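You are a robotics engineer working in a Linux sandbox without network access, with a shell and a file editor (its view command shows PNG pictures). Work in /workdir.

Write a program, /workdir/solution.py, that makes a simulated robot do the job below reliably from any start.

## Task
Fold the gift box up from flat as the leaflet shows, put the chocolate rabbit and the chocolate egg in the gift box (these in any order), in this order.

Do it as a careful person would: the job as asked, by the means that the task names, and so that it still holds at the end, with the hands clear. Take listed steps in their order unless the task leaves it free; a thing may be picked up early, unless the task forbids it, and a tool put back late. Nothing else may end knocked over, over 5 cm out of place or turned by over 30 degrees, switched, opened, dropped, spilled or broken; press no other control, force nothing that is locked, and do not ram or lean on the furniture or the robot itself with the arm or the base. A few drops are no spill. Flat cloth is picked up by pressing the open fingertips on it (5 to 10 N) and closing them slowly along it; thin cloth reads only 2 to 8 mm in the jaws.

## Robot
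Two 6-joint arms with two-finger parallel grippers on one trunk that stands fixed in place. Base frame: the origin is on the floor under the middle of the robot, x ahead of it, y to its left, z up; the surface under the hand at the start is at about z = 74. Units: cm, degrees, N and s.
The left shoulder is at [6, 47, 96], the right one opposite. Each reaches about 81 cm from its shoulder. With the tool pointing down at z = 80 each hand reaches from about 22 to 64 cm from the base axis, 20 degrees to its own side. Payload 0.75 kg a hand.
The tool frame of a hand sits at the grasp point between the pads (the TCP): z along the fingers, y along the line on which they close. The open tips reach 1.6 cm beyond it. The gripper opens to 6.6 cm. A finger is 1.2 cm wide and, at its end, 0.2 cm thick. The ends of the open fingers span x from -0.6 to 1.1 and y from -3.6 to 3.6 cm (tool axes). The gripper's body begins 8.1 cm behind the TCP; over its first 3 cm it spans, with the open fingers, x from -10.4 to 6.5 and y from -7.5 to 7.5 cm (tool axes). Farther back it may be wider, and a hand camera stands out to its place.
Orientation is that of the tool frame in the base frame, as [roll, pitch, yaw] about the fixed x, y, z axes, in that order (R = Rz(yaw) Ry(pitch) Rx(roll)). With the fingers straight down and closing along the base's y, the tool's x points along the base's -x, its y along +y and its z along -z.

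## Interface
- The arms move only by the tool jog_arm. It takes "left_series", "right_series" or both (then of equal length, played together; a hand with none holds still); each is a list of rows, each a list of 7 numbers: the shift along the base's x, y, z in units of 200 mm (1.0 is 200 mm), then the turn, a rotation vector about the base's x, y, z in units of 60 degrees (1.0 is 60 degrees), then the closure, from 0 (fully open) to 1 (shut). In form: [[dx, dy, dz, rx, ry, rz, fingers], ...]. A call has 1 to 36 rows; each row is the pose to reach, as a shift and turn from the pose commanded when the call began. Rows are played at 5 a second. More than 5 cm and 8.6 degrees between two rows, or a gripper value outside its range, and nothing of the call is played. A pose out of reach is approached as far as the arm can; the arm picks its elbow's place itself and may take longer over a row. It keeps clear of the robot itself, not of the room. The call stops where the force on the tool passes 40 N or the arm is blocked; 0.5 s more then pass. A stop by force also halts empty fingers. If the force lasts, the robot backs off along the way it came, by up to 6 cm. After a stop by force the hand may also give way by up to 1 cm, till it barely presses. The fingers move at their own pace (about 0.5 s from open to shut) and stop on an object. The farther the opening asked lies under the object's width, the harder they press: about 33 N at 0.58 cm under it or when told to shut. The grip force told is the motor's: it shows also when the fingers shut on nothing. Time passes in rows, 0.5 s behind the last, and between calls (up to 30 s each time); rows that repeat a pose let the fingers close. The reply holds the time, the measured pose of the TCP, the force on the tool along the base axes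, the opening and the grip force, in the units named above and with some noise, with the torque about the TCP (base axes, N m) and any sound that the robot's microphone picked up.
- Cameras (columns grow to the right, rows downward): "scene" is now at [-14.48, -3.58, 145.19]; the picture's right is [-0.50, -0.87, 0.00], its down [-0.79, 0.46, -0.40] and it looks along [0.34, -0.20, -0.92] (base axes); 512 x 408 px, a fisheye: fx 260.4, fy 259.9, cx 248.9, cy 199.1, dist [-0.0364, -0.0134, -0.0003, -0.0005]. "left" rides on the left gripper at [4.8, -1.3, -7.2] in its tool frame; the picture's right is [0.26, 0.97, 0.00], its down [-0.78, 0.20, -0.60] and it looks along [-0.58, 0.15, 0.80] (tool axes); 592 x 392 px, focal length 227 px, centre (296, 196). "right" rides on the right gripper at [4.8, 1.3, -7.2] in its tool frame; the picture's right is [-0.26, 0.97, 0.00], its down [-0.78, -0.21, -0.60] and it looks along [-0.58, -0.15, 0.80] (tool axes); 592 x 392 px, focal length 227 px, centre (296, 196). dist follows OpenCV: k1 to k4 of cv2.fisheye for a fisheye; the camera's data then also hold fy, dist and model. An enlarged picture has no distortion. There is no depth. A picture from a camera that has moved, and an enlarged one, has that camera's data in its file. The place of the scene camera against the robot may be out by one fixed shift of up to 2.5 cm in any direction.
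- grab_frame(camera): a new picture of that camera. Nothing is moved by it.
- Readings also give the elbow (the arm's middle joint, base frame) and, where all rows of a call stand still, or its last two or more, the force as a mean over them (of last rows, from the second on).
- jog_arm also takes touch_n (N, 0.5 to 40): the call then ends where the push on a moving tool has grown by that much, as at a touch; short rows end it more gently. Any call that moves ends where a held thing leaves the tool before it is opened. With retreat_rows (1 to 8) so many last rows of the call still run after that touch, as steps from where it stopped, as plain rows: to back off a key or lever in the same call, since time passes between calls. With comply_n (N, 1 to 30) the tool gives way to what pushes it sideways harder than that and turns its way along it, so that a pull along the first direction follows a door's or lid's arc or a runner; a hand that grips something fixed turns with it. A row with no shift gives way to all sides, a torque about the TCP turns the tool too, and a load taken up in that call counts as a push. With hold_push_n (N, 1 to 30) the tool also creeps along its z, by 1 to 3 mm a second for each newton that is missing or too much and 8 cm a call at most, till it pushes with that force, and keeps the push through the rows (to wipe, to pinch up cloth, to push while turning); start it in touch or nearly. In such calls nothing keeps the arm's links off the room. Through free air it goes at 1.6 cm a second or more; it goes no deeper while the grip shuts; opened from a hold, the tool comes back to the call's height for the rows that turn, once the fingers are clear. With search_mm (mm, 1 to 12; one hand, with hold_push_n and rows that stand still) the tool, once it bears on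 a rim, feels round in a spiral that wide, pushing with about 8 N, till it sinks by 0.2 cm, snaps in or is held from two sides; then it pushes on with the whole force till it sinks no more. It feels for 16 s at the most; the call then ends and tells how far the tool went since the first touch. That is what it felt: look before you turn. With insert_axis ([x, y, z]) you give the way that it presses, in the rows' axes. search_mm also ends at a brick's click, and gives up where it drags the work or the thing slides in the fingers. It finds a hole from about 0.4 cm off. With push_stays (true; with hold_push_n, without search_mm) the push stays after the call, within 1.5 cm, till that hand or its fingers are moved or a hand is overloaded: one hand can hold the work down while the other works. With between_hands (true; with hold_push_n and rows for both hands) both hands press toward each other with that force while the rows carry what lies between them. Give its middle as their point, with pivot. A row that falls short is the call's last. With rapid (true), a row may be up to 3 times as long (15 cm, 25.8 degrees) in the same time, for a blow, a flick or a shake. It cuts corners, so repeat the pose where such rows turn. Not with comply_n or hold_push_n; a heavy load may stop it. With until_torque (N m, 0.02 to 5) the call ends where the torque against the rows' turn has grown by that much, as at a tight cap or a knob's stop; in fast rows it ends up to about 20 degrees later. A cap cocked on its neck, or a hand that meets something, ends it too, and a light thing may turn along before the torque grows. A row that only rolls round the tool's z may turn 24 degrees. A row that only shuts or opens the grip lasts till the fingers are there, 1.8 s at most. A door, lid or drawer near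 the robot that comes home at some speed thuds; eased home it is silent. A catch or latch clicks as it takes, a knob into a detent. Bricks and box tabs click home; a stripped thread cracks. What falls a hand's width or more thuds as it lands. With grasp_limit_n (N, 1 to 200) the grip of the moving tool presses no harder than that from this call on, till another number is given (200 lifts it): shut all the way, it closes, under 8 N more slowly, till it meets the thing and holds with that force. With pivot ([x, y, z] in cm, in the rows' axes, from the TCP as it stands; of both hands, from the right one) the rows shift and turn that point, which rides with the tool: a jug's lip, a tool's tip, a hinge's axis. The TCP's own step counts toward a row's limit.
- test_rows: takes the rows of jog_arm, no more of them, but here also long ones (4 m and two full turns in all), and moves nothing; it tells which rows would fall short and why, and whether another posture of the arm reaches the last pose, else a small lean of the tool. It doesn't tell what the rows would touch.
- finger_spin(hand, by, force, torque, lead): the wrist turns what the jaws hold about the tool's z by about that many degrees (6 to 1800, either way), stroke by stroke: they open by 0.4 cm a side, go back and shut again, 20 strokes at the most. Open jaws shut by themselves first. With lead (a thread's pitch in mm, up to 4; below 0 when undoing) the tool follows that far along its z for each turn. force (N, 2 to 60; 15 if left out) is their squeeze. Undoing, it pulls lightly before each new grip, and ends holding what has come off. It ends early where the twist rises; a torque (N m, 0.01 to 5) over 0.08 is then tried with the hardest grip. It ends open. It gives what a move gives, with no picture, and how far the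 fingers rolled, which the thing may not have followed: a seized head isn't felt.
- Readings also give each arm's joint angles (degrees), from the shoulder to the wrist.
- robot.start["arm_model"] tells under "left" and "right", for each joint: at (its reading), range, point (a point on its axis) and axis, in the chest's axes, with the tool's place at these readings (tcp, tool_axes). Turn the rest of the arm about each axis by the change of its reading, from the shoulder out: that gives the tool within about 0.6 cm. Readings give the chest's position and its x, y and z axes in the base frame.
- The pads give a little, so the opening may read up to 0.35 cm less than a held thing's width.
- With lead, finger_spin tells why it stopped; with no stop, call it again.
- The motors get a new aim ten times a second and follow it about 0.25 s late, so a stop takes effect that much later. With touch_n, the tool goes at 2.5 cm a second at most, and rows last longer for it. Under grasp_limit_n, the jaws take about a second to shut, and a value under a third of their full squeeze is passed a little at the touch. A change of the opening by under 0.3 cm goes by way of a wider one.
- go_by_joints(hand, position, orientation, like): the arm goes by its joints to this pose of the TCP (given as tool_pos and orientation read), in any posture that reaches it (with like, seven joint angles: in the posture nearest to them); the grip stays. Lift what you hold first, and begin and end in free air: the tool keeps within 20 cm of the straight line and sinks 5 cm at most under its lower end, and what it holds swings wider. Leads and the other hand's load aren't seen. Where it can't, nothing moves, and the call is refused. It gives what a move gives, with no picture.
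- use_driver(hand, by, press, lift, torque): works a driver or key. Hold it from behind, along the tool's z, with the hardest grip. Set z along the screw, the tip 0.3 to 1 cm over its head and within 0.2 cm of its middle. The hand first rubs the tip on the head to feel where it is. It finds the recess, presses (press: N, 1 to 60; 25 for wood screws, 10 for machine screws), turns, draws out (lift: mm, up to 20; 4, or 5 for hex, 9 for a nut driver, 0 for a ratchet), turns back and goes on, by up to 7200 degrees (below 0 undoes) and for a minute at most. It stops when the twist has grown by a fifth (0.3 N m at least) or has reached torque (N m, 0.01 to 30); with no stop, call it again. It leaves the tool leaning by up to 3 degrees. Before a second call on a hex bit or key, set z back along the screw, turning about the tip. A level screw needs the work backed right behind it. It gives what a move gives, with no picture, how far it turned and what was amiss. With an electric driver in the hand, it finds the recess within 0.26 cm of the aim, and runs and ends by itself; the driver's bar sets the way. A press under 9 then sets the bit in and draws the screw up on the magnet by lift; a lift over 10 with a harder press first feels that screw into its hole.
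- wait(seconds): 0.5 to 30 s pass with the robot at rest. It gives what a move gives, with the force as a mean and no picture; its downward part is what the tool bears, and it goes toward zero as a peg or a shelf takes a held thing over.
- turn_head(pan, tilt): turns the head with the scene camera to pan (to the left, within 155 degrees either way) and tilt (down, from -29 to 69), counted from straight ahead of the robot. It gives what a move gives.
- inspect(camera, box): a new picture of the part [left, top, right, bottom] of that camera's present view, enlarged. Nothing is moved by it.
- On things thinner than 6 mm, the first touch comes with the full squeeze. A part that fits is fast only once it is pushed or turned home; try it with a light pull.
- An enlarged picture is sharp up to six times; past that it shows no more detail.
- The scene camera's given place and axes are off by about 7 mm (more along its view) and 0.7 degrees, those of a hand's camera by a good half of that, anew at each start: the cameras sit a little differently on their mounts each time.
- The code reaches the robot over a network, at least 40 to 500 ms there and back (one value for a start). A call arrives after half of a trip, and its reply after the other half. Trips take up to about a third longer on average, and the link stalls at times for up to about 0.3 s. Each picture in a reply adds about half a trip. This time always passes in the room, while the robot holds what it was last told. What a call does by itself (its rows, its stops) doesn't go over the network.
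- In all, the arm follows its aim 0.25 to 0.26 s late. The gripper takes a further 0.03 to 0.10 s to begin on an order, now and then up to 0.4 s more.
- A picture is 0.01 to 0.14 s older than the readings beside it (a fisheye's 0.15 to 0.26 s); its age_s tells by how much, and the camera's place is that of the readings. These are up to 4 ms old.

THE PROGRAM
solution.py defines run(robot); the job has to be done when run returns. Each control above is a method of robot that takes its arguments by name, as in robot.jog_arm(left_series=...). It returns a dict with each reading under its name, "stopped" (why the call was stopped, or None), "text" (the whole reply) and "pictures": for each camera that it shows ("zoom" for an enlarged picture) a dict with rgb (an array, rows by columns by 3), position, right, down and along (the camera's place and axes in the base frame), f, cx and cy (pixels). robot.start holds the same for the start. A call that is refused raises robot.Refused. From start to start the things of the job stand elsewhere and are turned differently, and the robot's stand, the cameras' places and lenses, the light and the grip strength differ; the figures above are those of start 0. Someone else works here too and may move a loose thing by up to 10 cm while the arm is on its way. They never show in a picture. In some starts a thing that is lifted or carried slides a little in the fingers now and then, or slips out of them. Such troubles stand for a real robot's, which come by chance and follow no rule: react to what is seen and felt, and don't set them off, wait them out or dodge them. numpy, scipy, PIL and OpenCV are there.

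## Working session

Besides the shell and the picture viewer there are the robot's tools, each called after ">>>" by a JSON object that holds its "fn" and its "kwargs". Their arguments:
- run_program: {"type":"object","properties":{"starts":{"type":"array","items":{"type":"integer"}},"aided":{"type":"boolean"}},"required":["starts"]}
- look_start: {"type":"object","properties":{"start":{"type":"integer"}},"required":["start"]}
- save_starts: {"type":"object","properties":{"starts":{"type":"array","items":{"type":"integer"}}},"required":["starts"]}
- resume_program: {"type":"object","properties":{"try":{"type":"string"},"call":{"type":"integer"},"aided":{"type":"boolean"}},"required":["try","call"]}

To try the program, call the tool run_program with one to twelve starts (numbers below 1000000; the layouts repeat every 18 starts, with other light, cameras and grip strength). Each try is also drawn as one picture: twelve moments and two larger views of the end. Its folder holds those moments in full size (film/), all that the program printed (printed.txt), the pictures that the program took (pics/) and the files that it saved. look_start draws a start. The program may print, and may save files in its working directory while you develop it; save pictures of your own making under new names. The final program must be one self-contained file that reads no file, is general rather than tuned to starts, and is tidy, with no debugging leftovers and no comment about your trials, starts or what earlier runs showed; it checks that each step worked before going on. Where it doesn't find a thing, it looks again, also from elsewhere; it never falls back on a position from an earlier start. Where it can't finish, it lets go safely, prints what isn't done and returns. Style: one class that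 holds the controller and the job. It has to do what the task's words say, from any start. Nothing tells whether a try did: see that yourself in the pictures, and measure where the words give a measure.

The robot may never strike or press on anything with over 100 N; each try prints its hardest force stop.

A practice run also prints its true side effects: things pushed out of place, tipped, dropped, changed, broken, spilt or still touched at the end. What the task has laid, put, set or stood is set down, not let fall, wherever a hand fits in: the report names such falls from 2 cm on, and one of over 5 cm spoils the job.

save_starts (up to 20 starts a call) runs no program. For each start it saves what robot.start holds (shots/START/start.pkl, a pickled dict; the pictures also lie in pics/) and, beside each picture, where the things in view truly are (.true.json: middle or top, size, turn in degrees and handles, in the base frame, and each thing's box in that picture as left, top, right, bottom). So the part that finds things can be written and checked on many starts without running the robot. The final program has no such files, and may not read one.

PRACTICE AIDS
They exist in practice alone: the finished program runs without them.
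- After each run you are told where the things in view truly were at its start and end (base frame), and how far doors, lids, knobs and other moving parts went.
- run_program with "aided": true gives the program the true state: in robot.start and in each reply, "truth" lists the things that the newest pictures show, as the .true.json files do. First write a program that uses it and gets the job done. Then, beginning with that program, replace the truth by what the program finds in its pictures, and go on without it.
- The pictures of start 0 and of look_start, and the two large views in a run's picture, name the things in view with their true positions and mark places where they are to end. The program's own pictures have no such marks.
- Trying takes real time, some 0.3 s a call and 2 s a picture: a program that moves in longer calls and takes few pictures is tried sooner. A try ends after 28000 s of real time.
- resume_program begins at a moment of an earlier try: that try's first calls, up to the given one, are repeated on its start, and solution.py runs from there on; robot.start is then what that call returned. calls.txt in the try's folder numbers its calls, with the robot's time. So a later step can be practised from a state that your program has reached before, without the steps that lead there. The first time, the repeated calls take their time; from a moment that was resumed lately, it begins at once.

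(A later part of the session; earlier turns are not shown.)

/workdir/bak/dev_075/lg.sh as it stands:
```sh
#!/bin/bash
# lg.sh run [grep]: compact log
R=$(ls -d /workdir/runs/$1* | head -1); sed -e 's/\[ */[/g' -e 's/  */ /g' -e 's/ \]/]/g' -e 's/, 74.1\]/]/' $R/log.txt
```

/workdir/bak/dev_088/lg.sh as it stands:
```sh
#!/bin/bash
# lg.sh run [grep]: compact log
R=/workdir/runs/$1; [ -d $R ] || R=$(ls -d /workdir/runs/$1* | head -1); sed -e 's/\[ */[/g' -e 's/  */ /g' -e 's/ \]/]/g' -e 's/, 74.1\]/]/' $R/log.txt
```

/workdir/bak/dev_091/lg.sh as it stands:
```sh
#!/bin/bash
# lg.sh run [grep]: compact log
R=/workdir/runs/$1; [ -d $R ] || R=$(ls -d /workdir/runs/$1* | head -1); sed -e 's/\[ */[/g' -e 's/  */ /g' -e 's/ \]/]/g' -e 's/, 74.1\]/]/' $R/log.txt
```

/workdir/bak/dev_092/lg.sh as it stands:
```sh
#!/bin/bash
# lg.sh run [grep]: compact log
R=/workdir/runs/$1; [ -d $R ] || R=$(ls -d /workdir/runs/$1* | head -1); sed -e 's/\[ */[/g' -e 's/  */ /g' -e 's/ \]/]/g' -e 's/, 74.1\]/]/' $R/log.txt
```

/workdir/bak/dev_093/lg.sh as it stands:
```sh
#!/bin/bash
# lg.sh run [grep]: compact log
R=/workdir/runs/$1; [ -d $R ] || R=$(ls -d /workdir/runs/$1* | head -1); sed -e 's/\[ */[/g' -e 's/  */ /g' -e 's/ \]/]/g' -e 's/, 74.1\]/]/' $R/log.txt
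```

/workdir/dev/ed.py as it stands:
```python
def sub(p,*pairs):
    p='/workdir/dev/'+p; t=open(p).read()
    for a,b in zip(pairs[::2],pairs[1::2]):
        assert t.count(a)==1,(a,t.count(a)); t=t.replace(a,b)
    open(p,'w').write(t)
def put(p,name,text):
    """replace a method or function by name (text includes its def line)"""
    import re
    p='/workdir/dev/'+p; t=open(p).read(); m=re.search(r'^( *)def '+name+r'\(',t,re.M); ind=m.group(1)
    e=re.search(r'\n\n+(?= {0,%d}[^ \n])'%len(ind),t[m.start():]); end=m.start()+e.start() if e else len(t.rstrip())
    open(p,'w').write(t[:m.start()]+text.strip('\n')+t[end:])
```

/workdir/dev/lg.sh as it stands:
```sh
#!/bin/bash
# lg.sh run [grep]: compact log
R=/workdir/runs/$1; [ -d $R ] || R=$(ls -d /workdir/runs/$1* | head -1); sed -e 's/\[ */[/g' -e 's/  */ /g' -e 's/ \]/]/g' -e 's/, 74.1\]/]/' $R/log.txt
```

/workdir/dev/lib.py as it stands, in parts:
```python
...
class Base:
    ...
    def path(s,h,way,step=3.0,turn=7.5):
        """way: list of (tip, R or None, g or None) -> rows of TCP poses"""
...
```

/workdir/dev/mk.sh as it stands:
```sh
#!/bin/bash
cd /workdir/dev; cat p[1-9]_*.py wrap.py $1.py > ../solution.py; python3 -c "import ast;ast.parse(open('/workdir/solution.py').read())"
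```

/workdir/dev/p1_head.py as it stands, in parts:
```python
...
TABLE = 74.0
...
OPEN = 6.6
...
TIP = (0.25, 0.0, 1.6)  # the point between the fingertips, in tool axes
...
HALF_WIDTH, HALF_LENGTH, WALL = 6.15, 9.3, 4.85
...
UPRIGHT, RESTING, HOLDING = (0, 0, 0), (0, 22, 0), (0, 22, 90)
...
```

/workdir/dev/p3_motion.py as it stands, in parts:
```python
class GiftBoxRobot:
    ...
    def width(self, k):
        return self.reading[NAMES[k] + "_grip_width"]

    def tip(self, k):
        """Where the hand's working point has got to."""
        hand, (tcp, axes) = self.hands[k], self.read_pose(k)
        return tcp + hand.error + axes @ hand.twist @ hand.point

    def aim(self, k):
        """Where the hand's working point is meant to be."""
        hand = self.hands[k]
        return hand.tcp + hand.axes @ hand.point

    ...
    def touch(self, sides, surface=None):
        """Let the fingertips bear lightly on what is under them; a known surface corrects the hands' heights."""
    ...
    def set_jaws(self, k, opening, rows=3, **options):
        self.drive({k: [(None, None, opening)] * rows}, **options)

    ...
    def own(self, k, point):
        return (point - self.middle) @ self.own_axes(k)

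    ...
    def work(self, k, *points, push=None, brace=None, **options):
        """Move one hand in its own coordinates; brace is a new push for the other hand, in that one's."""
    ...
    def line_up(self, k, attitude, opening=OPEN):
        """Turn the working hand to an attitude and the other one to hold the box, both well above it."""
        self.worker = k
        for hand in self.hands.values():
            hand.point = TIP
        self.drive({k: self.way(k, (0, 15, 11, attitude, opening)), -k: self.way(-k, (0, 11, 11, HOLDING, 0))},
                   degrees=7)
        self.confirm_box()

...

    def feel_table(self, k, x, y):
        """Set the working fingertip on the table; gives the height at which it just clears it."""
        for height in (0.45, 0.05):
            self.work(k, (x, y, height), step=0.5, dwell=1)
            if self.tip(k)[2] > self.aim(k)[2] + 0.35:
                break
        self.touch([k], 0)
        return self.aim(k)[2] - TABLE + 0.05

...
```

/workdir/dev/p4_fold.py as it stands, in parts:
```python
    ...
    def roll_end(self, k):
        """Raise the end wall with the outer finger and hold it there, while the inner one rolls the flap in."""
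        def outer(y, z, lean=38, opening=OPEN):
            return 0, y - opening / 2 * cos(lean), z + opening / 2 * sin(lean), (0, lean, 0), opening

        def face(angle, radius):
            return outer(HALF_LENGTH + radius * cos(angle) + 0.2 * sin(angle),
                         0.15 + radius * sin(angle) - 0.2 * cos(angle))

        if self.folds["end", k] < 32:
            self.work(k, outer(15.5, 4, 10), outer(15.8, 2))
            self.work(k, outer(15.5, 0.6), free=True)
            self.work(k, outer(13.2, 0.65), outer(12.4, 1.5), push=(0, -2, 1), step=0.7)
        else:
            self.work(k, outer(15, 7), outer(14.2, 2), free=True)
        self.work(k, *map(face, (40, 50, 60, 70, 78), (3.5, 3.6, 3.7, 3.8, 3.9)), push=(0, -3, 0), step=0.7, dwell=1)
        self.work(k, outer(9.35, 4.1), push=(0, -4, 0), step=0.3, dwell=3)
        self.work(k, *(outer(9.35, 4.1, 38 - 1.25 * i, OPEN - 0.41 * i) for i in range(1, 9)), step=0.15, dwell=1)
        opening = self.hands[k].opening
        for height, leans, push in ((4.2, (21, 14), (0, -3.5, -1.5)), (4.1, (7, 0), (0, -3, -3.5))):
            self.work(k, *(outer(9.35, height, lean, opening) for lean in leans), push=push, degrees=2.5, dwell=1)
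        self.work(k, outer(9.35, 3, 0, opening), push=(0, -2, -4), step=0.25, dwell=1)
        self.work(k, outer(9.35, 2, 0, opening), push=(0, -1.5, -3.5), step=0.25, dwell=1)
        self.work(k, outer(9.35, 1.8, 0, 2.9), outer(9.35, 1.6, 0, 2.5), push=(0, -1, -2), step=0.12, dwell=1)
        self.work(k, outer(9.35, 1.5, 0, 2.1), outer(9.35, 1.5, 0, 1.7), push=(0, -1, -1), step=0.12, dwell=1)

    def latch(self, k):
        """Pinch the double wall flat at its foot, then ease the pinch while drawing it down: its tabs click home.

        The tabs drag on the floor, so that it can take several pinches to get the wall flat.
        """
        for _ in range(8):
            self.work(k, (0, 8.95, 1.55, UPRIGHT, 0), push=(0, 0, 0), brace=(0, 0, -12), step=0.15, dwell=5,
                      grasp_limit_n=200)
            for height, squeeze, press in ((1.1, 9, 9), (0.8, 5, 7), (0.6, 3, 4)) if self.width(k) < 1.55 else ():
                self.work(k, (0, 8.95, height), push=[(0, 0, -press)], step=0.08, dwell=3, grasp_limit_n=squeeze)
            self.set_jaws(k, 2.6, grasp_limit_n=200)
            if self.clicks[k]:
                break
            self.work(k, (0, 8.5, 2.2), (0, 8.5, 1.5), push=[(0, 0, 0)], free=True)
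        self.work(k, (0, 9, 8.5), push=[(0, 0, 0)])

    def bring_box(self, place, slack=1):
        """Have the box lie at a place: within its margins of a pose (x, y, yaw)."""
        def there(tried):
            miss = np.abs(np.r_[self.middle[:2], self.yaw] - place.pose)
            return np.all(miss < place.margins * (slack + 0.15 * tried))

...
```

```bash
cd /workdir; python3 - <<'E'
import sys; sys.path.insert(0,'dev')
from ed import *
put('p3_motion.py','feel_table','''
    def feel_table(self, k, x, y, heights=(0.45, 0.05), surface=0):
        """Set the working fingertip on the table; gives the height at which it just clears it."""
        for height in heights:
            self.work(k, (x, y, height), step=0.5, dwell=1)
            if self.tip(k)[2] > self.aim(k)[2] + 0.35:
                break
        self.touch([k], surface)
        return self.aim(k)[2] - TABLE + 0.05
''')
sub('p3_motion.py','''(0, 11, 11, HOLDING, 0))},
                   degrees=7)''','''(0, 11, 11, HOLDING, 0))},
                   degrees=7, free=True)''')
sub('p4_fold.py','''            self.work(k, outer(15.5, 4, 10), outer(15.8, 2))
            self.work(k, outer(15.5, 0.6), free=True)
            self.work(k, outer(13.2, 0.65), outer(12.4, 1.5), push=(0, -2, 1), step=0.7)
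''','''            self.work(k, outer(15.5, 4, 10), outer(15.8, 2.4), outer(15.5, 1.6), free=True)
            self.hands[k].point = (0.25, k * OPEN / 2, 1.6)
            table = self.feel_table(k, 0, 15.5, (0.9, 0.5, 0.1), None)
            self.hands[k].point = TIP
            self.work(k, outer(15.4, table + 0.4), push=[(0, 0, 0)], dwell=1)
            self.work(k, outer(13.2, table + 0.5), outer(12.4, 1.5), push=(0, -2, 1), step=0.7)
''')
put('p4_fold.py','latch','''
    def latch(self, k):
        """Pinch the double wall flat at its foot, then ease the pinch while drawing it down: its tabs click home.

        The tabs drag on the floor. Where that stalls the pinch, the hand rocks outward, which lifts them.
        """
        wall = np.clip(self.own(k, self.tip(k))[1] + self.width(k) / 2, HALF_LENGTH - 0.3, HALF_LENGTH + 0.7)
        for low in (1.55, 1.55, 1.1, 1.55, 1.1, 1.55):
            self.work(k, (0, wall - 0.3, low, UPRIGHT, 0), push=(0, 0, 0), brace=(0, 0, -12), step=0.15, dwell=5,
                      grasp_limit_n=200)
            if self.width(k) > 1.3:
                self.work(k, (0, wall - 0.6, low + 0.3, (0, 7, 0)), degrees=1.5, dwell=2)
                self.work(k, (0, wall - 0.3, low + 0.1, UPRIGHT), degrees=1.5, dwell=2)
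            for height, squeeze, press in ((1.1, 9, 9), (0.8, 5, 7), (0.6, 3, 4)) if self.width(k) < 1.55 else ():
                self.work(k, (0, wall - 0.3, height), push=[(0, 0, -press)], step=0.08, dwell=3, grasp_limit_n=squeeze)
            self.set_jaws(k, 2.6, grasp_limit_n=200)
            if self.clicks[k]:
                break
            self.work(k, (0, wall - 0.7, 2.2), (0, wall - 0.7, 1.3), push=[(0, 0, 0)], free=True)
        self.work(k, (0, wall - 0.3, 8.5), push=[(0, 0, 0)])
''')
E
dev/mk.sh e14; cat dev/brief.py
```

```text
import sys,re,glob
# one line per step: the range and final value of each hinge that changed, stops and clicks
for R in sorted(glob.glob('/workdir/runs/'+sys.argv[1]+'*')):
    print('##',R.split('/')[-1]); out=[]; cur=None
    for l in open(R+'/log.txt'):
        l=re.sub(r'\s+',' ',l.strip()).replace('[ ','[')
        if l.startswith('=='): cur=[l[3:],{},[]]; out.append(cur); continue
        if cur is None: continue
        for k,v in re.findall(r'\b([A-Z]{2,3})=(-?\d+)',l): cur[1].setdefault(k,[]).append(int(v))
        if re.match(r'STOP|ERR|gap|heard|cal|A,C|note',l): cur[2].append(l[:110].replace('heard','').replace('stopped in ',''))
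        m=re.search(r'(rabbit|egg)=\S+ \S+ \S+',l)
        if m: cur[1][m.group(1)]=m.group(0)
        m=re.search(r'look.*err (\[.*?\] \S+)',l)
        if m: cur[1]['err']='e'+m.group(1)
    for n,d,x in out:
        print(n,*[v if isinstance(v,str) else f"{k}={str(max(v))+'>' if max(v)>v[-1]+3 else ''}{v[-1]}" for k,v in d.items()],*dict.fromkeys(x))
```

>>> {"fn": "run_program", "kwargs": {"starts": [134,135,132,138], "aided": true}}

```text
start 134: the program ran to its end; ended at 1062 s after 580 calls; force stops 0; side effects: none; picture: runs/100_start134/film.png
truly, at the start (base frame, cm): gift box middle [36.4, -4.1, 74.1], turned 53.0 degrees; chocolate rabbit middle [59.9, 17.3, 77.9], turned -30.0 degrees; gift box inside top [36.1, -3.9, 74.3], turned 53.0 degrees; chocolate egg middle [49.4, -38.0, 75.5], turned -99.0 degrees; boxwood ball middle [39.5, 83.0, 78.6], turned -90.0 degrees; gift box left outer wall middle [29.3, -13.5, 74.1], turned to 0.0 degrees (shut 90.0, open 0.0); gift box left wall top middle [27.7, -15.7, 74.1], turned to 0.0 degrees (shut 90.0, open 0.0); gift box left front ear middle [36.1, -18.5, 74.1], turned to 0.0 degrees (shut 90.0, open 0.0); gift box left inner wall middle [26.1, -17.8, 74.1], turned to 0.0 degrees (shut 90.0, open 0.0); boxwood ball middle [44.7, 83.0, 78.6], turned -90.0 degrees; gift box left back ear middle [22.6, -8.4, 74.1], turned to 0.0 degrees (shut 90.0, open 0.0); wooden egg middle [30.3, 80.0, 76.4], turned -90.0 degrees; boxwood ball middle [49.9, 83.0, 78.6], turned -90.0 degrees; gift box front wall middle [43.2, -9.2, 74.1], turned to 0.0 degrees (shut 90.0, open 0.0); gift box back wall middle [29.6, 1.1, 74.1], turned to 0.0 degrees (shut 90.0, open 0.0); wooden carrot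 middle [39.5, 89.0, 78.5], turned -90.0 degrees
truly, at the end (base frame, cm): gift box middle [36.4, 1.7, 74.1], turned 89.0 degrees; chocolate rabbit middle [37.1, 6.7, 78.2], turned -2.0 degrees; gift box inside top [36.0, 1.7, 74.3], turned 89.0 degrees; chocolate egg middle [36.4, -0.7, 75.8], turned -91.0 degrees; gift box right wall top middle [36.6, 10.8, 79.0], turned to 82.7 degrees (shut 90.0, open 0.0); gift box right outer wall middle [36.6, 11.1, 76.6], turned to 89.4 degrees (shut 90.0, open 0.0); gift box right back ear middle [33.0, 10.8, 76.6], turned to 89.5 degrees (shut 90.0, open 0.0); gift box right inner wall middle [36.6, 10.4, 76.7], turned to 96.4 degrees (shut 90.0, open 0.0); gift box left wall top middle [36.3, -7.3, 79.0], turned to 81.9 degrees (shut 90.0, open 0.0); gift box left outer wall middle [36.3, -7.6, 76.6], turned to 89.4 degrees (shut 90.0, open 0.0); gift box left back ear middle [32.7, -7.2, 76.6], turned to 89.5 degrees (shut 90.0, open 0.0); gift box left inner wall middle [36.3, -6.9, 76.7], turned to 97.2 degrees (shut 90.0, open 0.0)
truly, parts that move: gift box left outer wall turns from 90 (shut) to 0 (open) degrees: 0 at the start, -0.1 to 90.5 on the way, 89.4 at the end; gift box left wall top turns from 90 (shut) to 0 (open) degrees: 0 at the start, 0 to 153.9 on the way, 81.9 at the end; gift box left front ear turns from 90 (shut) to 0 (open) degrees: 0 at the start, -61.5 to 163 on the way, 89.5 at the end; gift box left inner wall turns from 90 (shut) to 0 (open) degrees: 0 at the start, -0.9 to 112.6 on the way, 97.2 at the end; gift box left back ear turns from 90 (shut) to 0 (open) degrees: 0 at the start, -26.2 to 161.2 on the way, 89.5 at the end; gift box front wall turns from 90 (shut) to 0 (open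) degrees: 0 at the start, 0 to 155.5 on the way, 86.4 at the end; gift box back wall turns from 90 (shut) to 0 (open) degrees: 0 at the start, 0 to 145.4 on the way, 86.5 at the end; gift box right back ear turns from 90 (shut) to 0 (open) degrees: 0 at the start, -26.2 to 162.8 on the way, 89.5 at the end
trying again: stopped in row 8 (right hand): the held thing left the tool; the commanded pose is now the measured one
Done: the box is folded and latched, and both chocolates are in it.

start 135: the program ran to its end; ended at 1186 s after 685 calls; force stops 2, the hardest at 40 N; side effects: none; picture: runs/100_start135/film.png
truly, at the start (base frame, cm): gift box middle [39.5, -16.0, 74.1], turned 85.0 degrees; chocolate rabbit middle [39.0, 18.4, 77.9], turned 144.0 degrees; gift box inside top [39.1, -15.9, 74.3], turned 85.0 degrees; chocolate egg middle [59.6, -42.6, 75.5], turned -170.0 degrees; gift box left inner wall middle [38.0, -33.1, 74.1], turned to 0.0 degrees (shut 90.0, open 0.0); gift box left wall top middle [38.2, -30.4, 74.1], turned to 0.0 degrees (shut 90.0, open 0.0); gift box left front ear middle [46.9, -28.3, 74.1], turned to 0.0 degrees (shut 90.0, open 0.0); gift box left outer wall middle [38.5, -27.7, 74.1], turned to 0.0 degrees (shut 90.0, open 0.0); gift box right back ear middle [32.1, -3.6, 74.1], turned to 0.0 degrees (shut 90.0, open 0.0); gift box left back ear middle [30.1, -26.9, 74.1], turned to 0.0 degrees (shut 90.0, open 0.0); gift box right wall top middle [40.7, -1.5, 74.1], turned to 0.0 degrees (shut 90.0, open 0.0); gift box right inner wall middle [41.0, 1.1, 74.1], turned to 0.0 degrees (shut 90.0, open 0.0); gift box right outer wall middle [40.5, -4.3, 74.1], turned to 0.0 degrees (shut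 90.0, open 0.0); gift box back wall middle [30.9, -15.2, 74.1], turned to 0.0 degrees (shut 90.0, open 0.0); gift box right front ear middle [48.9, -5.1, 74.1], turned to 0.0 degrees (shut 90.0, open 0.0); gift box front wall middle [48.0, -16.7, 74.1], turned to 0.0 degrees (shut 90.0, open 0.0)
truly, at the end (base frame, cm): gift box middle [37.4, 2.8, 74.1], turned 93.0 degrees; chocolate rabbit middle [36.8, 6.8, 78.2], turned -174.0 degrees; gift box inside top [37.0, 2.8, 74.3], turned 93.0 degrees; chocolate egg middle [37.3, 0.4, 75.8], turned -88.0 degrees; gift box right wall top middle [37.0, 11.8, 79.0], turned to 83.3 degrees (shut 90.0, open 0.0); gift box right outer wall middle [37.0, 12.2, 76.6], turned to 89.4 degrees (shut 90.0, open 0.0); gift box right back ear middle [33.4, 11.7, 76.6], turned to 89.5 degrees (shut 90.0, open 0.0); gift box right inner wall middle [37.0, 11.4, 76.7], turned to 95.8 degrees (shut 90.0, open 0.0); gift box left wall top middle [37.8, -6.2, 79.0], turned to 83.4 degrees (shut 90.0, open 0.0); gift box left back ear middle [34.2, -6.4, 76.6], turned to 89.5 degrees (shut 90.0, open 0.0); gift box left outer wall middle [37.8, -6.5, 76.6], turned to 89.4 degrees (shut 90.0, open 0.0); gift box left inner wall middle [37.8, -5.8, 76.7], turned to 95.7 degrees (shut 90.0, open 0.0); gift box back wall middle [31.1, 2.5, 76.6], turned to 86.6 degrees (shut 90.0, open 0.0)
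truly, parts that move: gift box left inner wall turns from 90 (shut) to 0 (open) degrees: 0 at the start, -9.5 to 108.6 on the way, 95.7 at the end; gift box left wall top turns from 90 (shut) to 0 (open) degrees: 0 at the start, 0 to 157.9 on the way, 83.4 at the end; gift box left front ear turns from 90 (shut) to 0 (open) degrees: 0 at the start, -67.9 to 163.9 on the way, 89.5 at the end; gift box left outer wall turns from 90 (shut) to 0 (open) degrees: 0 at the start, -0.2 to 90.8 on the way, 89.4 at the end; gift box right back ear turns from 90 (shut) to 0 (open) degrees: 0 at the start, -9.4 to 164.2 on the way, 89.5 at the end; gift box left back ear turns from 90 (shut) to 0 (open) degrees: 0 at the start, -9.4 to 172 on the way, 89.5 at the end; gift box right wall top turns from 90 (shut) to 0 (open) degrees: 0 at the start, 0 to 155.2 on the way, 83.3 at the end; gift box right inner wall turns from 90 (shut) to 0 (open) degrees: 0 at the start, -2.3 to 109.1 on the way, 95.8 at the end
trying again: stopped in row 10 (right hand): the force on the tool passed its limit at 40 N (the readings are from after the stop); the commanded pose is now the measured one
trying again: stopped in row 3 (right hand): the force on the tool passed its limit at 40 N (the readings are from after the stop); the commanded pose is now the measured one
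Done: the box is folded and latched, and both chocolates are in it.

start 132: the program ran to its end; ended at 1056 s after 560 calls; force stops 0; side effects: none; picture: runs/100_start132/film.png
truly, at the start (base frame, cm): gift box middle [45.7, -3.2, 74.1], turned -76.0 degrees; chocolate rabbit middle [53.3, 25.8, 77.9], turned 38.0 degrees; gift box inside top [46.1, -3.1, 74.3], turned -76.0 degrees; chocolate egg middle [43.3, -30.4, 75.5], turned -151.0 degrees; gift box right front ear middle [40.3, -16.5, 74.1], turned to 0.0 degrees (shut 90.0, open 0.0); gift box right outer wall middle [48.5, -14.6, 74.1], turned to 0.0 degrees (shut 90.0, open 0.0); gift box right wall top middle [49.2, -17.2, 74.1], turned to 0.0 degrees (shut 90.0, open 0.0); gift box right inner wall middle [49.8, -19.8, 74.1], turned to 0.0 degrees (shut 90.0, open 0.0); gift box front wall middle [37.4, -5.2, 74.1], turned to 0.0 degrees (shut 90.0, open 0.0); boxwood ball middle [44.5, 88.0, 78.6], turned -90.0 degrees; wooden egg middle [35.3, 85.0, 76.4], turned -90.0 degrees; gift box right back ear middle [56.7, -12.5, 74.1], turned to 0.0 degrees (shut 90.0, open 0.0); boxwood ball middle [49.7, 88.0, 78.6], turned -90.0 degrees; gift box back wall middle [54.1, -1.1, 74.1], turned to -0.0 degrees (shut 90.0, open 0.0); gift box left front ear middle [34.8, 6.2, 74.1], turned to 0.0 degrees (shut 90.0, open 0.0); wooden egg middle [35.3, 92.0, 76.4], turned -90.0 degrees
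truly, at the end (base frame, cm): gift box middle [36.5, 2.0, 74.1], turned -89.0 degrees; chocolate rabbit middle [36.0, 5.8, 78.2], turned 9.0 degrees; gift box inside top [36.9, 2.1, 74.3], turned -89.0 degrees; chocolate egg middle [36.5, -1.4, 75.8], turned -87.0 degrees; gift box left wall top middle [36.3, 11.1, 79.0], turned to 82.8 degrees (shut 90.0, open 0.0); gift box left outer wall middle [36.3, 11.4, 76.6], turned to 89.4 degrees (shut 90.0, open 0.0); gift box left front ear middle [32.8, 11.0, 76.6], turned to 89.5 degrees (shut 90.0, open 0.0); gift box left inner wall middle [36.3, 10.7, 76.7], turned to 96.3 degrees (shut 90.0, open 0.0); gift box right wall top middle [36.7, -7.0, 79.0], turned to 83.3 degrees (shut 90.0, open 0.0); gift box right outer wall middle [36.7, -7.3, 76.6], turned to 89.4 degrees (shut 90.0, open 0.0); gift box right front ear middle [33.1, -7.0, 76.6], turned to 89.5 degrees (shut 90.0, open 0.0); gift box right inner wall middle [36.7, -6.6, 76.7], turned to 95.8 degrees (shut 90.0, open 0.0); gift box right back ear middle [40.3, -6.9, 76.6], turned to 89.5 degrees (shut 90.0, open 0.0); gift box front wall middle [30.2, 1.9, 76.6], turned to 87.2 degrees (shut 90.0, open 0.0)
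truly, parts that move: gift box right front ear turns from 90 (shut) to 0 (open) degrees: 0 at the start, -32 to 162.5 on the way, 89.5 at the end; gift box right outer wall turns from 90 (shut) to 0 (open) degrees: 0 at the start, -0.1 to 90.6 on the way, 89.4 at the end; gift box right wall top turns from 90 (shut) to 0 (open) degrees: 0 at the start, 0 to 155.2 on the way, 83.3 at the end; gift box right inner wall turns from 90 (shut) to 0 (open) degrees: 0 at the start, -1.3 to 107.8 on the way, 95.8 at the end; gift box front wall turns from 90 (shut) to 0 (open) degrees: 0 at the start, 0 to 147.5 on the way, 87.2 at the end; gift box right back ear turns from 90 (shut) to 0 (open) degrees: 0 at the start, -27.9 to 166 on the way, 89.5 at the end; gift box back wall turns from 90 (shut) to 0 (open) degrees: -0 at the start, -0 to 146.4 on the way, 86.7 at the end; gift box left front ear turns from 90 (shut) to 0 (open) degrees: 0 at the start, -32 to 163.5 on the way, 89.5 at the end
Done: the box is folded and latched, and both chocolates are in it.

start 138: the program ran to its end; ended at 1100 s after 622 calls; force stops 0; side effects: none; picture: runs/100_start138/film.png
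truly, at the start (base frame, cm): gift box middle [31.0, -7.8, 74.1], turned 45.0 degrees; chocolate rabbit middle [37.8, 23.1, 77.9], turned -14.0 degrees; gift box inside top [30.8, -7.6, 74.3], turned 45.0 degrees; chocolate egg middle [22.0, -33.0, 75.5], turned -137.0 degrees; gift box right back ear middle [33.4, 6.4, 74.1], turned to 0.0 degrees (shut 90.0, open 0.0); gift box back wall middle [25.0, -1.8, 74.1], turned to 0.0 degrees (shut 90.0, open 0.0); gift box right outer wall middle [39.4, 0.5, 74.1], turned to 0.0 degrees (shut 90.0, open 0.0); gift box right wall top middle [41.3, 2.4, 74.1], turned to 0.0 degrees (shut 90.0, open 0.0); gift box right inner wall middle [43.2, 4.3, 74.1], turned to 0.0 degrees (shut 90.0, open 0.0); gift box left front ear middle [28.7, -22.1, 74.1], turned to 0.0 degrees (shut 90.0, open 0.0); gift box front wall middle [37.1, -13.9, 74.1], turned to 0.0 degrees (shut 90.0, open 0.0); leaflet middle [58.1, 6.2, 87.3], turned -82.0 degrees; gift box right front ear middle [45.3, -5.6, 74.1], turned to 0.0 degrees (shut 90.0, open 0.0); gift box left outer wall middle [22.7, -16.1, 74.1], turned to 0.0 degrees (shut 90.0, open 0.0); gift box left inner wall middle [18.9, -20.0, 74.1], turned to 0.0 degrees (shut 90.0, open 0.0); glue stick middle [66.8, -53.5, 78.8], turned -70.0 degrees
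truly, at the end (base frame, cm): gift box middle [36.5, 1.0, 74.1], turned 90.0 degrees; chocolate rabbit middle [36.5, 5.1, 78.2], turned 0.0 degrees; gift box inside top [36.1, 1.0, 74.3], turned 90.0 degrees; chocolate egg middle [36.0, -2.5, 75.8], turned -90.0 degrees; gift box right wall top middle [36.5, 10.0, 79.0], turned to 82.6 degrees (shut 90.0, open 0.0); gift box left wall top middle [36.5, -8.0, 79.0], turned to 80.9 degrees (shut 90.0, open 0.0); gift box right outer wall middle [36.5, 10.4, 76.6], turned to 89.4 degrees (shut 90.0, open 0.0); gift box right inner wall middle [36.5, 9.7, 76.7], turned to 96.4 degrees (shut 90.0, open 0.0); gift box left outer wall middle [36.5, -8.3, 76.6], turned to 89.4 degrees (shut 90.0, open 0.0); gift box left inner wall middle [36.5, -7.6, 76.7], turned to 98.1 degrees (shut 90.0, open 0.0); glue stick middle [66.8, -53.5, 78.8], turned -70.0 degrees
truly, parts that move: gift box right back ear turns from 90 (shut) to 0 (open) degrees: 0 at the start, -28.6 to 165 on the way, 89.5 at the end; gift box back wall turns from 90 (shut) to 0 (open) degrees: 0 at the start, 0 to 146.8 on the way, 87.4 at the end; gift box right outer wall turns from 90 (shut) to 0 (open) degrees: 0 at the start, -0.2 to 91.3 on the way, 89.4 at the end; gift box right wall top turns from 90 (shut) to 0 (open) degrees: 0 at the start, 0 to 152.7 on the way, 82.6 at the end; gift box right inner wall turns from 90 (shut) to 0 (open) degrees: 0 at the start, -1.3 to 107.3 on the way, 96.4 at the end; gift box left front ear turns from 90 (shut) to 0 (open) degrees: 0 at the start, -39.1 to 166.8 on the way, 89.5 at the end; gift box front wall turns from 90 (shut) to 0 (open) degrees: 0 at the start, 0 to 149.3 on the way, 87.6 at the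 end; gift box right front ear turns from 90 (shut) to 0 (open) degrees: 0 at the start, -39.1 to 170 on the way, 89.5 at the end
trying again: the fingers have missed the egg
Done: the box is folded and latched, and both chocolates are in it.
```

```bash
cd /workdir; for s in 134 135 132 138; do echo "## $s"; dev/lg.sh 100_start$s | awk '/== roll_end/{f=1;n=0} f{n++; if(n<=9) print} /== latch/{f=0;g=1} /look/{g=0} g' | sed -e 's/ [lr]\[[^]]*\] e\[[^]]*\] F[0-9]* w0.0//' | grep -v "w2.6 *$" | cut -c1-90 | awk '{printf "%s ; ", $0} END{print ""}' | sed -e 's/== /\n/g' -e 's/#[0-9]* //g'; done | cut -c1-900; dev/lg.sh 100_start135 | grep -B5 "STOP.*force" | cut -c1-140;  dev/lg.sh 100_start134 | grep -B8 "^ERR" | cut -c1-140; dev/lg.sh 100_start138 | grep -B10 -A12 "^ERR pick" | cut -c1-140
```

```text
## 134

roll_end[1] ; l[0.1 12.7 3.6] e[0.1 -0.2 -0.1] F12 w6.6 ; l[0. 15.3 1.] e[0. -0.2 0.1] F10 w6.6 ; l[-0. 15.3 0.7] e[-0. -0.2 0.2] F11 w6.6 ; l[-0.1 15.3 0.2] e[-0.1 -0.2 0.1] F13 w6.6 ; l[-0. 15.4 0.1] e[-0. -0.1 -0.] F12 w6.5 ; l[-0. 12.6 2.8] e[-0. -0.2 0.2] F15 w6.6 ; l[-0.1 9.6 3.7] e[-0.1 -0.2 0.2] F11 w6.6 ROW=37 ; l[-0.1 7.4 6.1] e[-0.1 -0.3 0.1] F12 w6.6 ROW=84 ; 
latch[1] ; l[-0. 8.9 1.8] e[-0. -0.2 0.3] F16 w0.8 RIW=110 ROW=90 RWT=70 ;  heard: click, click ; l[-0.1 8.9 1.2] e[-0.1 -0.1 0.1] F15 w0.9 RIW=99 RWT=82 ; l[-0.2 8.9 0.6] e[-0.2 -0.1 -0.2] F13 w0.9 ; l[-0.3 8.9 0.4] e[-0.3 -0.1 -0.2] F9 w0.9 ; l[-0.2 9.1 0.2] e[-0.2 0.1 -0.4] F8 w2.6 RIW=97 ; ; 
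roll_end[-1] ; r[-0.2 12.7 3.7] e[-0.2 -0.2 0.1] F9 w6.6 ; r[-0.2 15.3 1.] e[-0.2 -0.2 0.1] F6 w6.6 ; r[-0.1 15.3 0.7] e[-0.1 -0.2 0.2] F6 w6.6 ; r[-0.1 15.3 0.3] e[-0.1 -0.2 0.2] F6 w6.6 ; r[-0.1 15.4 0.1] e[-0.1 -0.1 0.] F10 w6.5 ; r[-0.2 12.8 2.9] e[-0.2 -0. 0.2] F15 w6.6 ; r[0.1 9.7 3.7] e[0.1 -0.1 0.1] F10 w6.6 LOW=32 ; r[0.2 7.9 5.8] e[0.2 0.2 -0.1] F11 w6.6 LOW=71 ; 
latch[-1] ; r[0.2 8.4 1.9] e[0.2 -0.5 0.3] F20 w1.9 LIW=74 LWT=88 ; r[0.1 8.8 2.1] e[0.1 0.2 0.2] F19 w0.9 BW=86 FW=86 LIW=113 LWT=67 ; r[0.2 8.8 2.] e[0.2 -0.1 0.3] F23 w0.8 LIW=104 LWT=76 ;  heard: click, click ; r[0.1 8.8 1.1] e[0.1 -0.1 0.] F14 w0.9 LIW=99 LOW=90 LWT=81 ; r[0.1 8.8 0.8] e[0.1 -0.1 0.] F12 w0.9 ; r[0.1 8.8 0.6] e[0.1 -0.1 -0.] F15 w0.9 ; r[0.1 8.8 0.6] e[0.1 -0.1 -0.] F2 w2.6 LIW=97 ; ; 
## 135

roll_end[1] ; l[-0. 12.8 3.5] e[-0. -0.1 -0.1] F12 w6.6 ; l[0.1 15.3 1.] e[0.1 -0.2 0.1] F8 w6.6 ; l[0.1 15.3 0.7] e[0.1 -0.2 0.2] F6 w6.6 ; l[0. 15.3 0.3] e[0. -0.2 0.2] F7 w6.6 ; l[-0. 15.5 0.1] e[-0. -0. 0.] F9 w6.4 ; l[-0. 12.9 2.8] e[-0. 0.1 0.2] F9 w6.6 ; l[0.1 9.8 3.9] e[0.1 -0. 0.4] F12 w6.6 ROW=35 ; l[-0.1 7.6 6.] e[-0.1 -0.1 0.] F13 w6.6 ROW=77 ; 
latch[1] ; l[-0. 8.8 1.9] e[-0. -0.1 0.3] F19 w0.8 RIW=109 RWT=71 ;  heard: click, click ; l[-0.1 8.8 1.4] e[-0.1 -0.1 0.3] F16 w0.9 RIW=98 RWT=82 ; l[-0.1 8.8 0.9] e[-0.1 -0.1 0.1] F12 w0.9 ; l[-0.1 8.8 0.7] e[-0.1 -0.1 0.1] F10 w0.9 ; l[-0.2 9.1 0.5] e[-0.2 0.2 -0.1] F13 w2.6 RIW=96 ; ; 
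roll_end[-1] ; r[-0.2 12.7 3.6] e[-0.2 -0.2 -0.1] F9 w6.6 ; r[-0.2 15.2 1.] e[-0.2 -0.3 0.1] F7 w6.6 LOW=17 ; r[-0.3 15.2 1.] e[-0.3 -0.3 0.5] F18 w6.6 ; r[-0.3 15.2 1.] e[-0.3 -0.3 0.5] F18 w6.5 ; r[-0.1 12.8 3.7] e[-0.1 -0. 0.2] F11 w6.6 ; r[-0. 9.7 3.6] e[-0. -0.1 0.1] F14 w6.6 LOW=20 ; r[0.1 7.7 5.9] e[0.1 0. -0.1] F11 w6.6 LOW=63 ; r[0.1 6.6 6.3] e[0.1 -0.1 0.1] F16 w6.6 LOW=84 ; 
latch[-1] ; r[0.3 9.1 1.7] e[0.3 -0.4 0.2] F23 w2.0 box=[37.6, 2.8, 74.2]92,0 LIW=70 LWT=92 ; r[0.2 9.4 1.9] e[0.2 0.2 0.] F18 w1.0 LIW=108 LWT=70 ; r[0.2 9.6 1.9] e[0.2 0.1 0.2] F24 w0.9 ;  heard: click, click ; r[0.1 9.6 1.7] e[0.1 0.1 0.6] F25 w0.8 LIW=98 LOW=90 LWT=82 ; r[0.1 9.6 1.7] e[0.1 0.1 0.9] F33 w0.8 ; r[0.1 9.6 1.7] e[0.1 0. 1.1] F29 w0.9 ; r[0.2 9.7 0.4] e[0.2 0.2 -0.2] F15 w2.5 LIW=96 ; ; 
## 132

roll_end[1] ; l[0.4 12.7 3.8] e[0.4 -0.2 0.1] F7 w6.6 ; l[0.3 15.2 1.] e[0.3 -0.3 0.1] F7 w6.6 ; l[0.3 15.3 0.6] e[0.3 -0.2 0.1] F6 w6.6 ; l[0.2 15.3 0.2] e[0.2 -0.2 0.1] F6 w6.6 ; l[0.1 15.4 0.] e[0.1 -0.1 -0.1] F15 w6.5 ; l[0.1 12.8 2.6] e[0.1 0. 0.1] F18 w6.6 ; l[-0.1 9.8 3.5] e[-0.1 0. 0.] F11 w6.6 LOW=34 ; l[-0.2 7.7 5.7] e[-0.2 0. -0.3] F13 w6.6 LOW=78 ; 
latch[1] ; l[-0.1 8.7 1.9] e[-0.1 -0.1 0.3] F14 w0.8 LIW=109 LWT=72 ;  heard: click, click ; l[-0.2 8.8 1.] e[-0.2 -0.1 -0.1] F14 w0.9 LIW=99 LWT=82 ; l[-0.3 8.8 0.7] e[-0.3 -0.1 -0.1] F12 w0.9 ; l[-0.3 8.8 0.6] e[-0.3 -0.1 0.] F11 w0.9 ; l[-0.1 9.2 0.5] e[-0.1 0.3 -0.1] F13 w2.6 LIW=97 ; ; 
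roll_end[-1] ; r[-0.1 12.8 3.6] e[-0.1 -0.1 -0.] F10 w6.6 ; r[-0.1 15.4 1.] e[-0.1 -0.1 0.1] F9 w6.6 ; r[-0.1 15.4 0.5] e[-0.1 -0.1 0.] F10 w6.6 ; r[-0. 15.4 0.2] e[-0. -0.1 0.1] F11 w6.6 ; r[-0.1 15.4 0.1] e[-0.1 -0.1 0.] F12 w6.4 ; r[-0.2 12.7 3.] e[-0.2 -0.1 0.4] F16 w6.6 ; r[-0.1 9.8 3.7] e[-0.1 -0. 0.2] F11 w6.6 ROW=33 ; r[0. 7.7 5.8] e[0. -0. -0.2] F10 w6.6 ROW=76 ; 
latch[-1] ; r[0.1 8.8 1.9] e[0.1 -0.2 0.3] F19 w0.8 RIW=108 RWT=72 ;  heard: click, click ; r[0.3 8.8 1.] e[0.3 -0.1 -0.1] F13 w0.9 RIW=98 RWT=83 ; r[0.3 8.8 0.6] e[0.3 -0.2 -0.2] F12 w0.9 ; r[0.3 8.8 0.5] e[0.3 -0.1 -0.1] F10 w0.9 ; r[0.3 8.8 0.5] e[0.3 -0.1 -0.1] F6 w2.6 RIW=96 ; ; 
## 138

roll_end[1] ; l[0.1 12.9 3.5] e[0.1 -0. -0.2] F9 w6.6 ; l[0.2 15.4 1.] e[0.2 -0.1 0.1] F10 w6.6 ; l[0.1 15.4 0.5] e[0.1 -0.1 0.] F10 w6.6 ; l[0.1 15.4 0.2] e[0.1 -0.1 0.1] F9 w6.6 ; l[-0.1 15.6 -0.2] e[-0.1 0.1 -0.3] F9 w6.5 ; l[-0. 12.9 2.5] e[-0. 0.1 0.2] F11 w6.6 ; l[0.1 9.7 3.7] e[0.1 -0.1 0.1] F12 w6.6 ROW=44 ; l[0. 7.5 6.3] e[0. -0.2 0.4] F10 w6.6 ROW=90 ; 
latch[1] ; l[-0.3 8.5 1.8] e[-0.3 -0.6 0.2] F20 w2.1 RWT=98 ; l[-0.3 8.6 1.9] e[-0.3 -0.1 0.] F18 w2.0 RIW=62 ; l[-0.2 8.6 1.9] e[-0.2 -0.5 0.3] F17 w2.0 ; l[-0.2 8.7 1.8] e[-0.2 -0.4 0.1] F14 w2.6 RIW=58 ; l[-0. 9.1 1.7] e[-0. 0. 0.1] F15 w0.8 RIW=107 RWT=73 ;  heard: click, click ; l[-0.1 9.1 0.8] e[-0.1 0. -0.3] F13 w0.9 RIW=99 RWT=81 ; l[-0.2 9.1 0.4] e[-0.2 0.1 -0.4] F10 w0.9 ; l[-0.2 9.2 0.3] e[-0.2 0.1 -0.3] F11 w0.9 ; l[-0.2 9.2 0.3] e[-0.2 0.2 -0.3] F6 w2.6 RIW=97 ; ; 
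roll_end[-1] ; r[-0.1 12.6 3.6] e[-0.1 -0.3 -0.] F11 w6.6 ; r[-0. 15.2 0.9] e[-0. -0.3 0.] F8 w6.6 ; r[-0. 15.2 0.6] e[-0. -0.3 0.1] F9 w6.6 ; r[0.1 15.2 0.1] e[0.1 -0.3 0.] F12 w6.6 ; r[0. 15.3 0.1] e[0. -0.2 0.] F12 w6.4 ; r[-0. 12.8 2.7] e[-0. -0. 0.1] F17 w6.6 ; r[0. 9.8 3.7] e[0. 0. 0.2] F10 w6.6 LOW=31 ; r[0. 7.8 5.7] e[0. 0.1 -0.2] F12 w6.6 LOW=71 ; 
latch[-1] ; r[0.3 8.4 1.6] e[0.3 -0.5 0.1] F26 w2.2 LWT=97 ; r[0.4 8.5 1.6] e[0.4 -0.1 -0.3] F23 w2.1 LIW=64 ; r[0.1 8.5 1.9] e[0.1 -0.4 0.2] F17 w2.1 LWT=95 ; r[0.1 8.6 1.9] e[0.1 -0.3 0.2] F12 w2.6 LIW=58 LWT=99 ; r[0. 8.6 1.5] e[0. -0.3 -0.] F24 w2.0 box=[36.1, 0.7, 74.2]90,0 LIW=72 LWT=90 ; r[0.1 9. 1.6] e[0.1 0.4 -0.2] F16 w1.1 LIW=107 LWT=70 ; r[-0.1 9. 1.7] e[-0.1 0.2 0.] F22 w1.0 ; r[-0.1 9. 0.9] e[-0.1 0.1 -0.2] F16 w1.0 LIW=108 ; r[-0. 9. 0.5] e[-0. 0.1 -0.3] F13 w1.0 ; r[-0. 9. 0.5] e[-0. 0.1 -0.1] F13 w1.0 ; r[-0.2 9.1 0.5] e[-0.2 0.3 -0.1] F14 w2.5 ; r[-0.1 8.6 1.] e[-0.1 0.2 -0.3] F10 w2.5 ; r[-0.1 8.9 1.] e[-0.1 0.1 -0.1] F25 w0.9 box=[36.2, 1.0]90,0 ; r[-0. 8.9 0.9] e[-0. 0.1 -0.2] F22 w0.9 LIW=103 LWT=78 ;  heard: click, click ; r[0. 8.9 0.7] e[0. 0.1 -0.1] F11 w0.9 LIW=100 LWT=81 ; r[0.1 8.9 0.5] e[0.1 0.1 -0.1] F10 w0.9 ; r[0. 9.3 0.5] e[0. 0.5 -0.1] F14 w2.5 LIW=98 ; 
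#138 r[12.1 2.8 0.6] e[0.1 -0.2 0.1] F13 w6.6
#139 r[12.1 2.9 0.1] e[0.1 -0.1 0.] F16 w6.6
#140 r[12.3 3.6 -0.9] e[0.3 0.6 -0.9] F5 w6.6
#141 r[12.2 3.1 -0.3] e[1.4 0.1 -0.1] F37 w6.6 BW=11
#142 r[12.2 3. -0.2] e[1.7 -0. -1.] F24 w6.6 l[0.6 1.6 0.5] e[-0.1 0.1 -0.] F15 w0.0
 STOP stopped in row 10 (right hand): the force on the tool passed its limit at 40 N (the readings are from after the stop); the commanded p
--
#438 r[7.1 12.6 1.4] e[0.1 -0.1 0.] F6 w5.0
#439 r[6.2 12.8 1.6] e[-0.1 -0.1 0.2] F17 w3.6
#440 r[4.2 12.2 1.4] e[0. 0. 0.] F16 w3.6 BW=87 LBE=52
#441 r[3.4 11.5 1.4] e[0.2 0.4 -0.] F29 w3.8 box=[36.6, 2.2]94,0 BW=92 LBE=66
#442 r[3.1 11. 1.5] e[0.2 0.7 0.1] F33 w3.8 box=[36.9, 2.6]94,0
 STOP stopped in row 3 (right hand): the force on the tool passed its limit at 40 N (the readings are from after the stop); the commanded po
#538 r[-13.1 39.7 1.5] e[0.4 0.2 -0.2] F10 w4.5 egg=[48.7, -37.9, 75.8]-97,0
#539 glance [0. 0.] err [0.1 -0.] 
#540 r[-13.4 39.6 2.8] e[0. 0. 0.] F10 w4.5 egg=[49.1, -37.8, 77.1]-97,0
#541 r[-0. 3.7 8.] e[-0. -0.1 0.] F25 w4.5 egg=[36.5, -1.6, 82.0]-91,1
#542 glance [0. 0.] err [0.1 -0.] 
== put['egg'] #542
 STOP stopped in row 8 (right hand): the held thing left the tool; the commanded pose is now the measured one
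#543 r[0.1 3.8 3.1] e[0. 0. 0.] F3 w3.4 egg=[36.6, -0.7, 75.8]-90,0
ERR put stopped in row 8 (right hand): the held thing left the tool; the commanded pose is now the measured one
ERR stow stopped in row 8 (right hand): the held thing left the tool; the commanded pose is now the measured one
#35 egg r0 [22. -32.6] y152 m0.23 true [22.0, -33.0] -137.0
== pick['egg'] #35
 grasp -1 [0. 30.] spin 62 turn 0 score 0.1
#36 r[-11.3 23.2 8.6] e[-0.1 -0.1 0.1] F5 w6.6
#37 egg r0 [22.3 -34.4] y136 m0.06 true [22.0, -33.0] -137.0
#38 r[-12.7 24.5 7.] e[-0. 0. 0.] F8 w6.6
#40 r[-12.8 24.7 3.1] e[-0.1 0.2 -0.] F9 w6.6
#41 r[-12.7 24.7 2.7] e[-0. 0.2 0.1] F18 w6.5
#42 r[-12.8 24.5 2.5] e[-0.1 0. -0.1] F15 w3.8
#43 r[-13. 24.2 3.4] e[-0.3 -0.3 0.4] F3 w1.9 egg=[22.0, -32.5, 75.5]-137,0
ERR pick the fingers have missed the egg
ERR park the fingers have missed the egg
== back_off[] #43
#44 r[-13. 24.1 3.4] e[-0.3 -0.4 0.4] F3 w3.4
#45 r[-12.8 24.4 10.] e[-0.1 -0. -0.] F8 w3.4
#46 l[-31.8 34.9 27.] e[0.2 0.1 -0.] F3 w6.6
#47 l[-32. 34.6 26.8] e[-0. -0.2 -0.2] F5 w6.6
#48 r[-12.7 24.6 9.8] e[-0. 0.1 -0.2] F7 w4.9
#49 r[-12.6 24.4 10.1] e[0.1 -0.1 0.1] F8 w4.9
#50 l[-32. 34.6 26.7] e[-0. -0.2 -0.3] F7 w6.6
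#51 l[-31.9 34.7 26.9] e[0.1 -0. -0.1] F6 w6.6
#52 r[-12.5 24.4 14.] e[-0.1 -0.2 0.] F11 w4.9
#53 l[-31.9 34.8 26.8] e[0.1 -0. -0.2] F4 w6.6 r[-23.4 19.9 26.9] e[0.1 -0.2 -0.1] F10 w4.9
```

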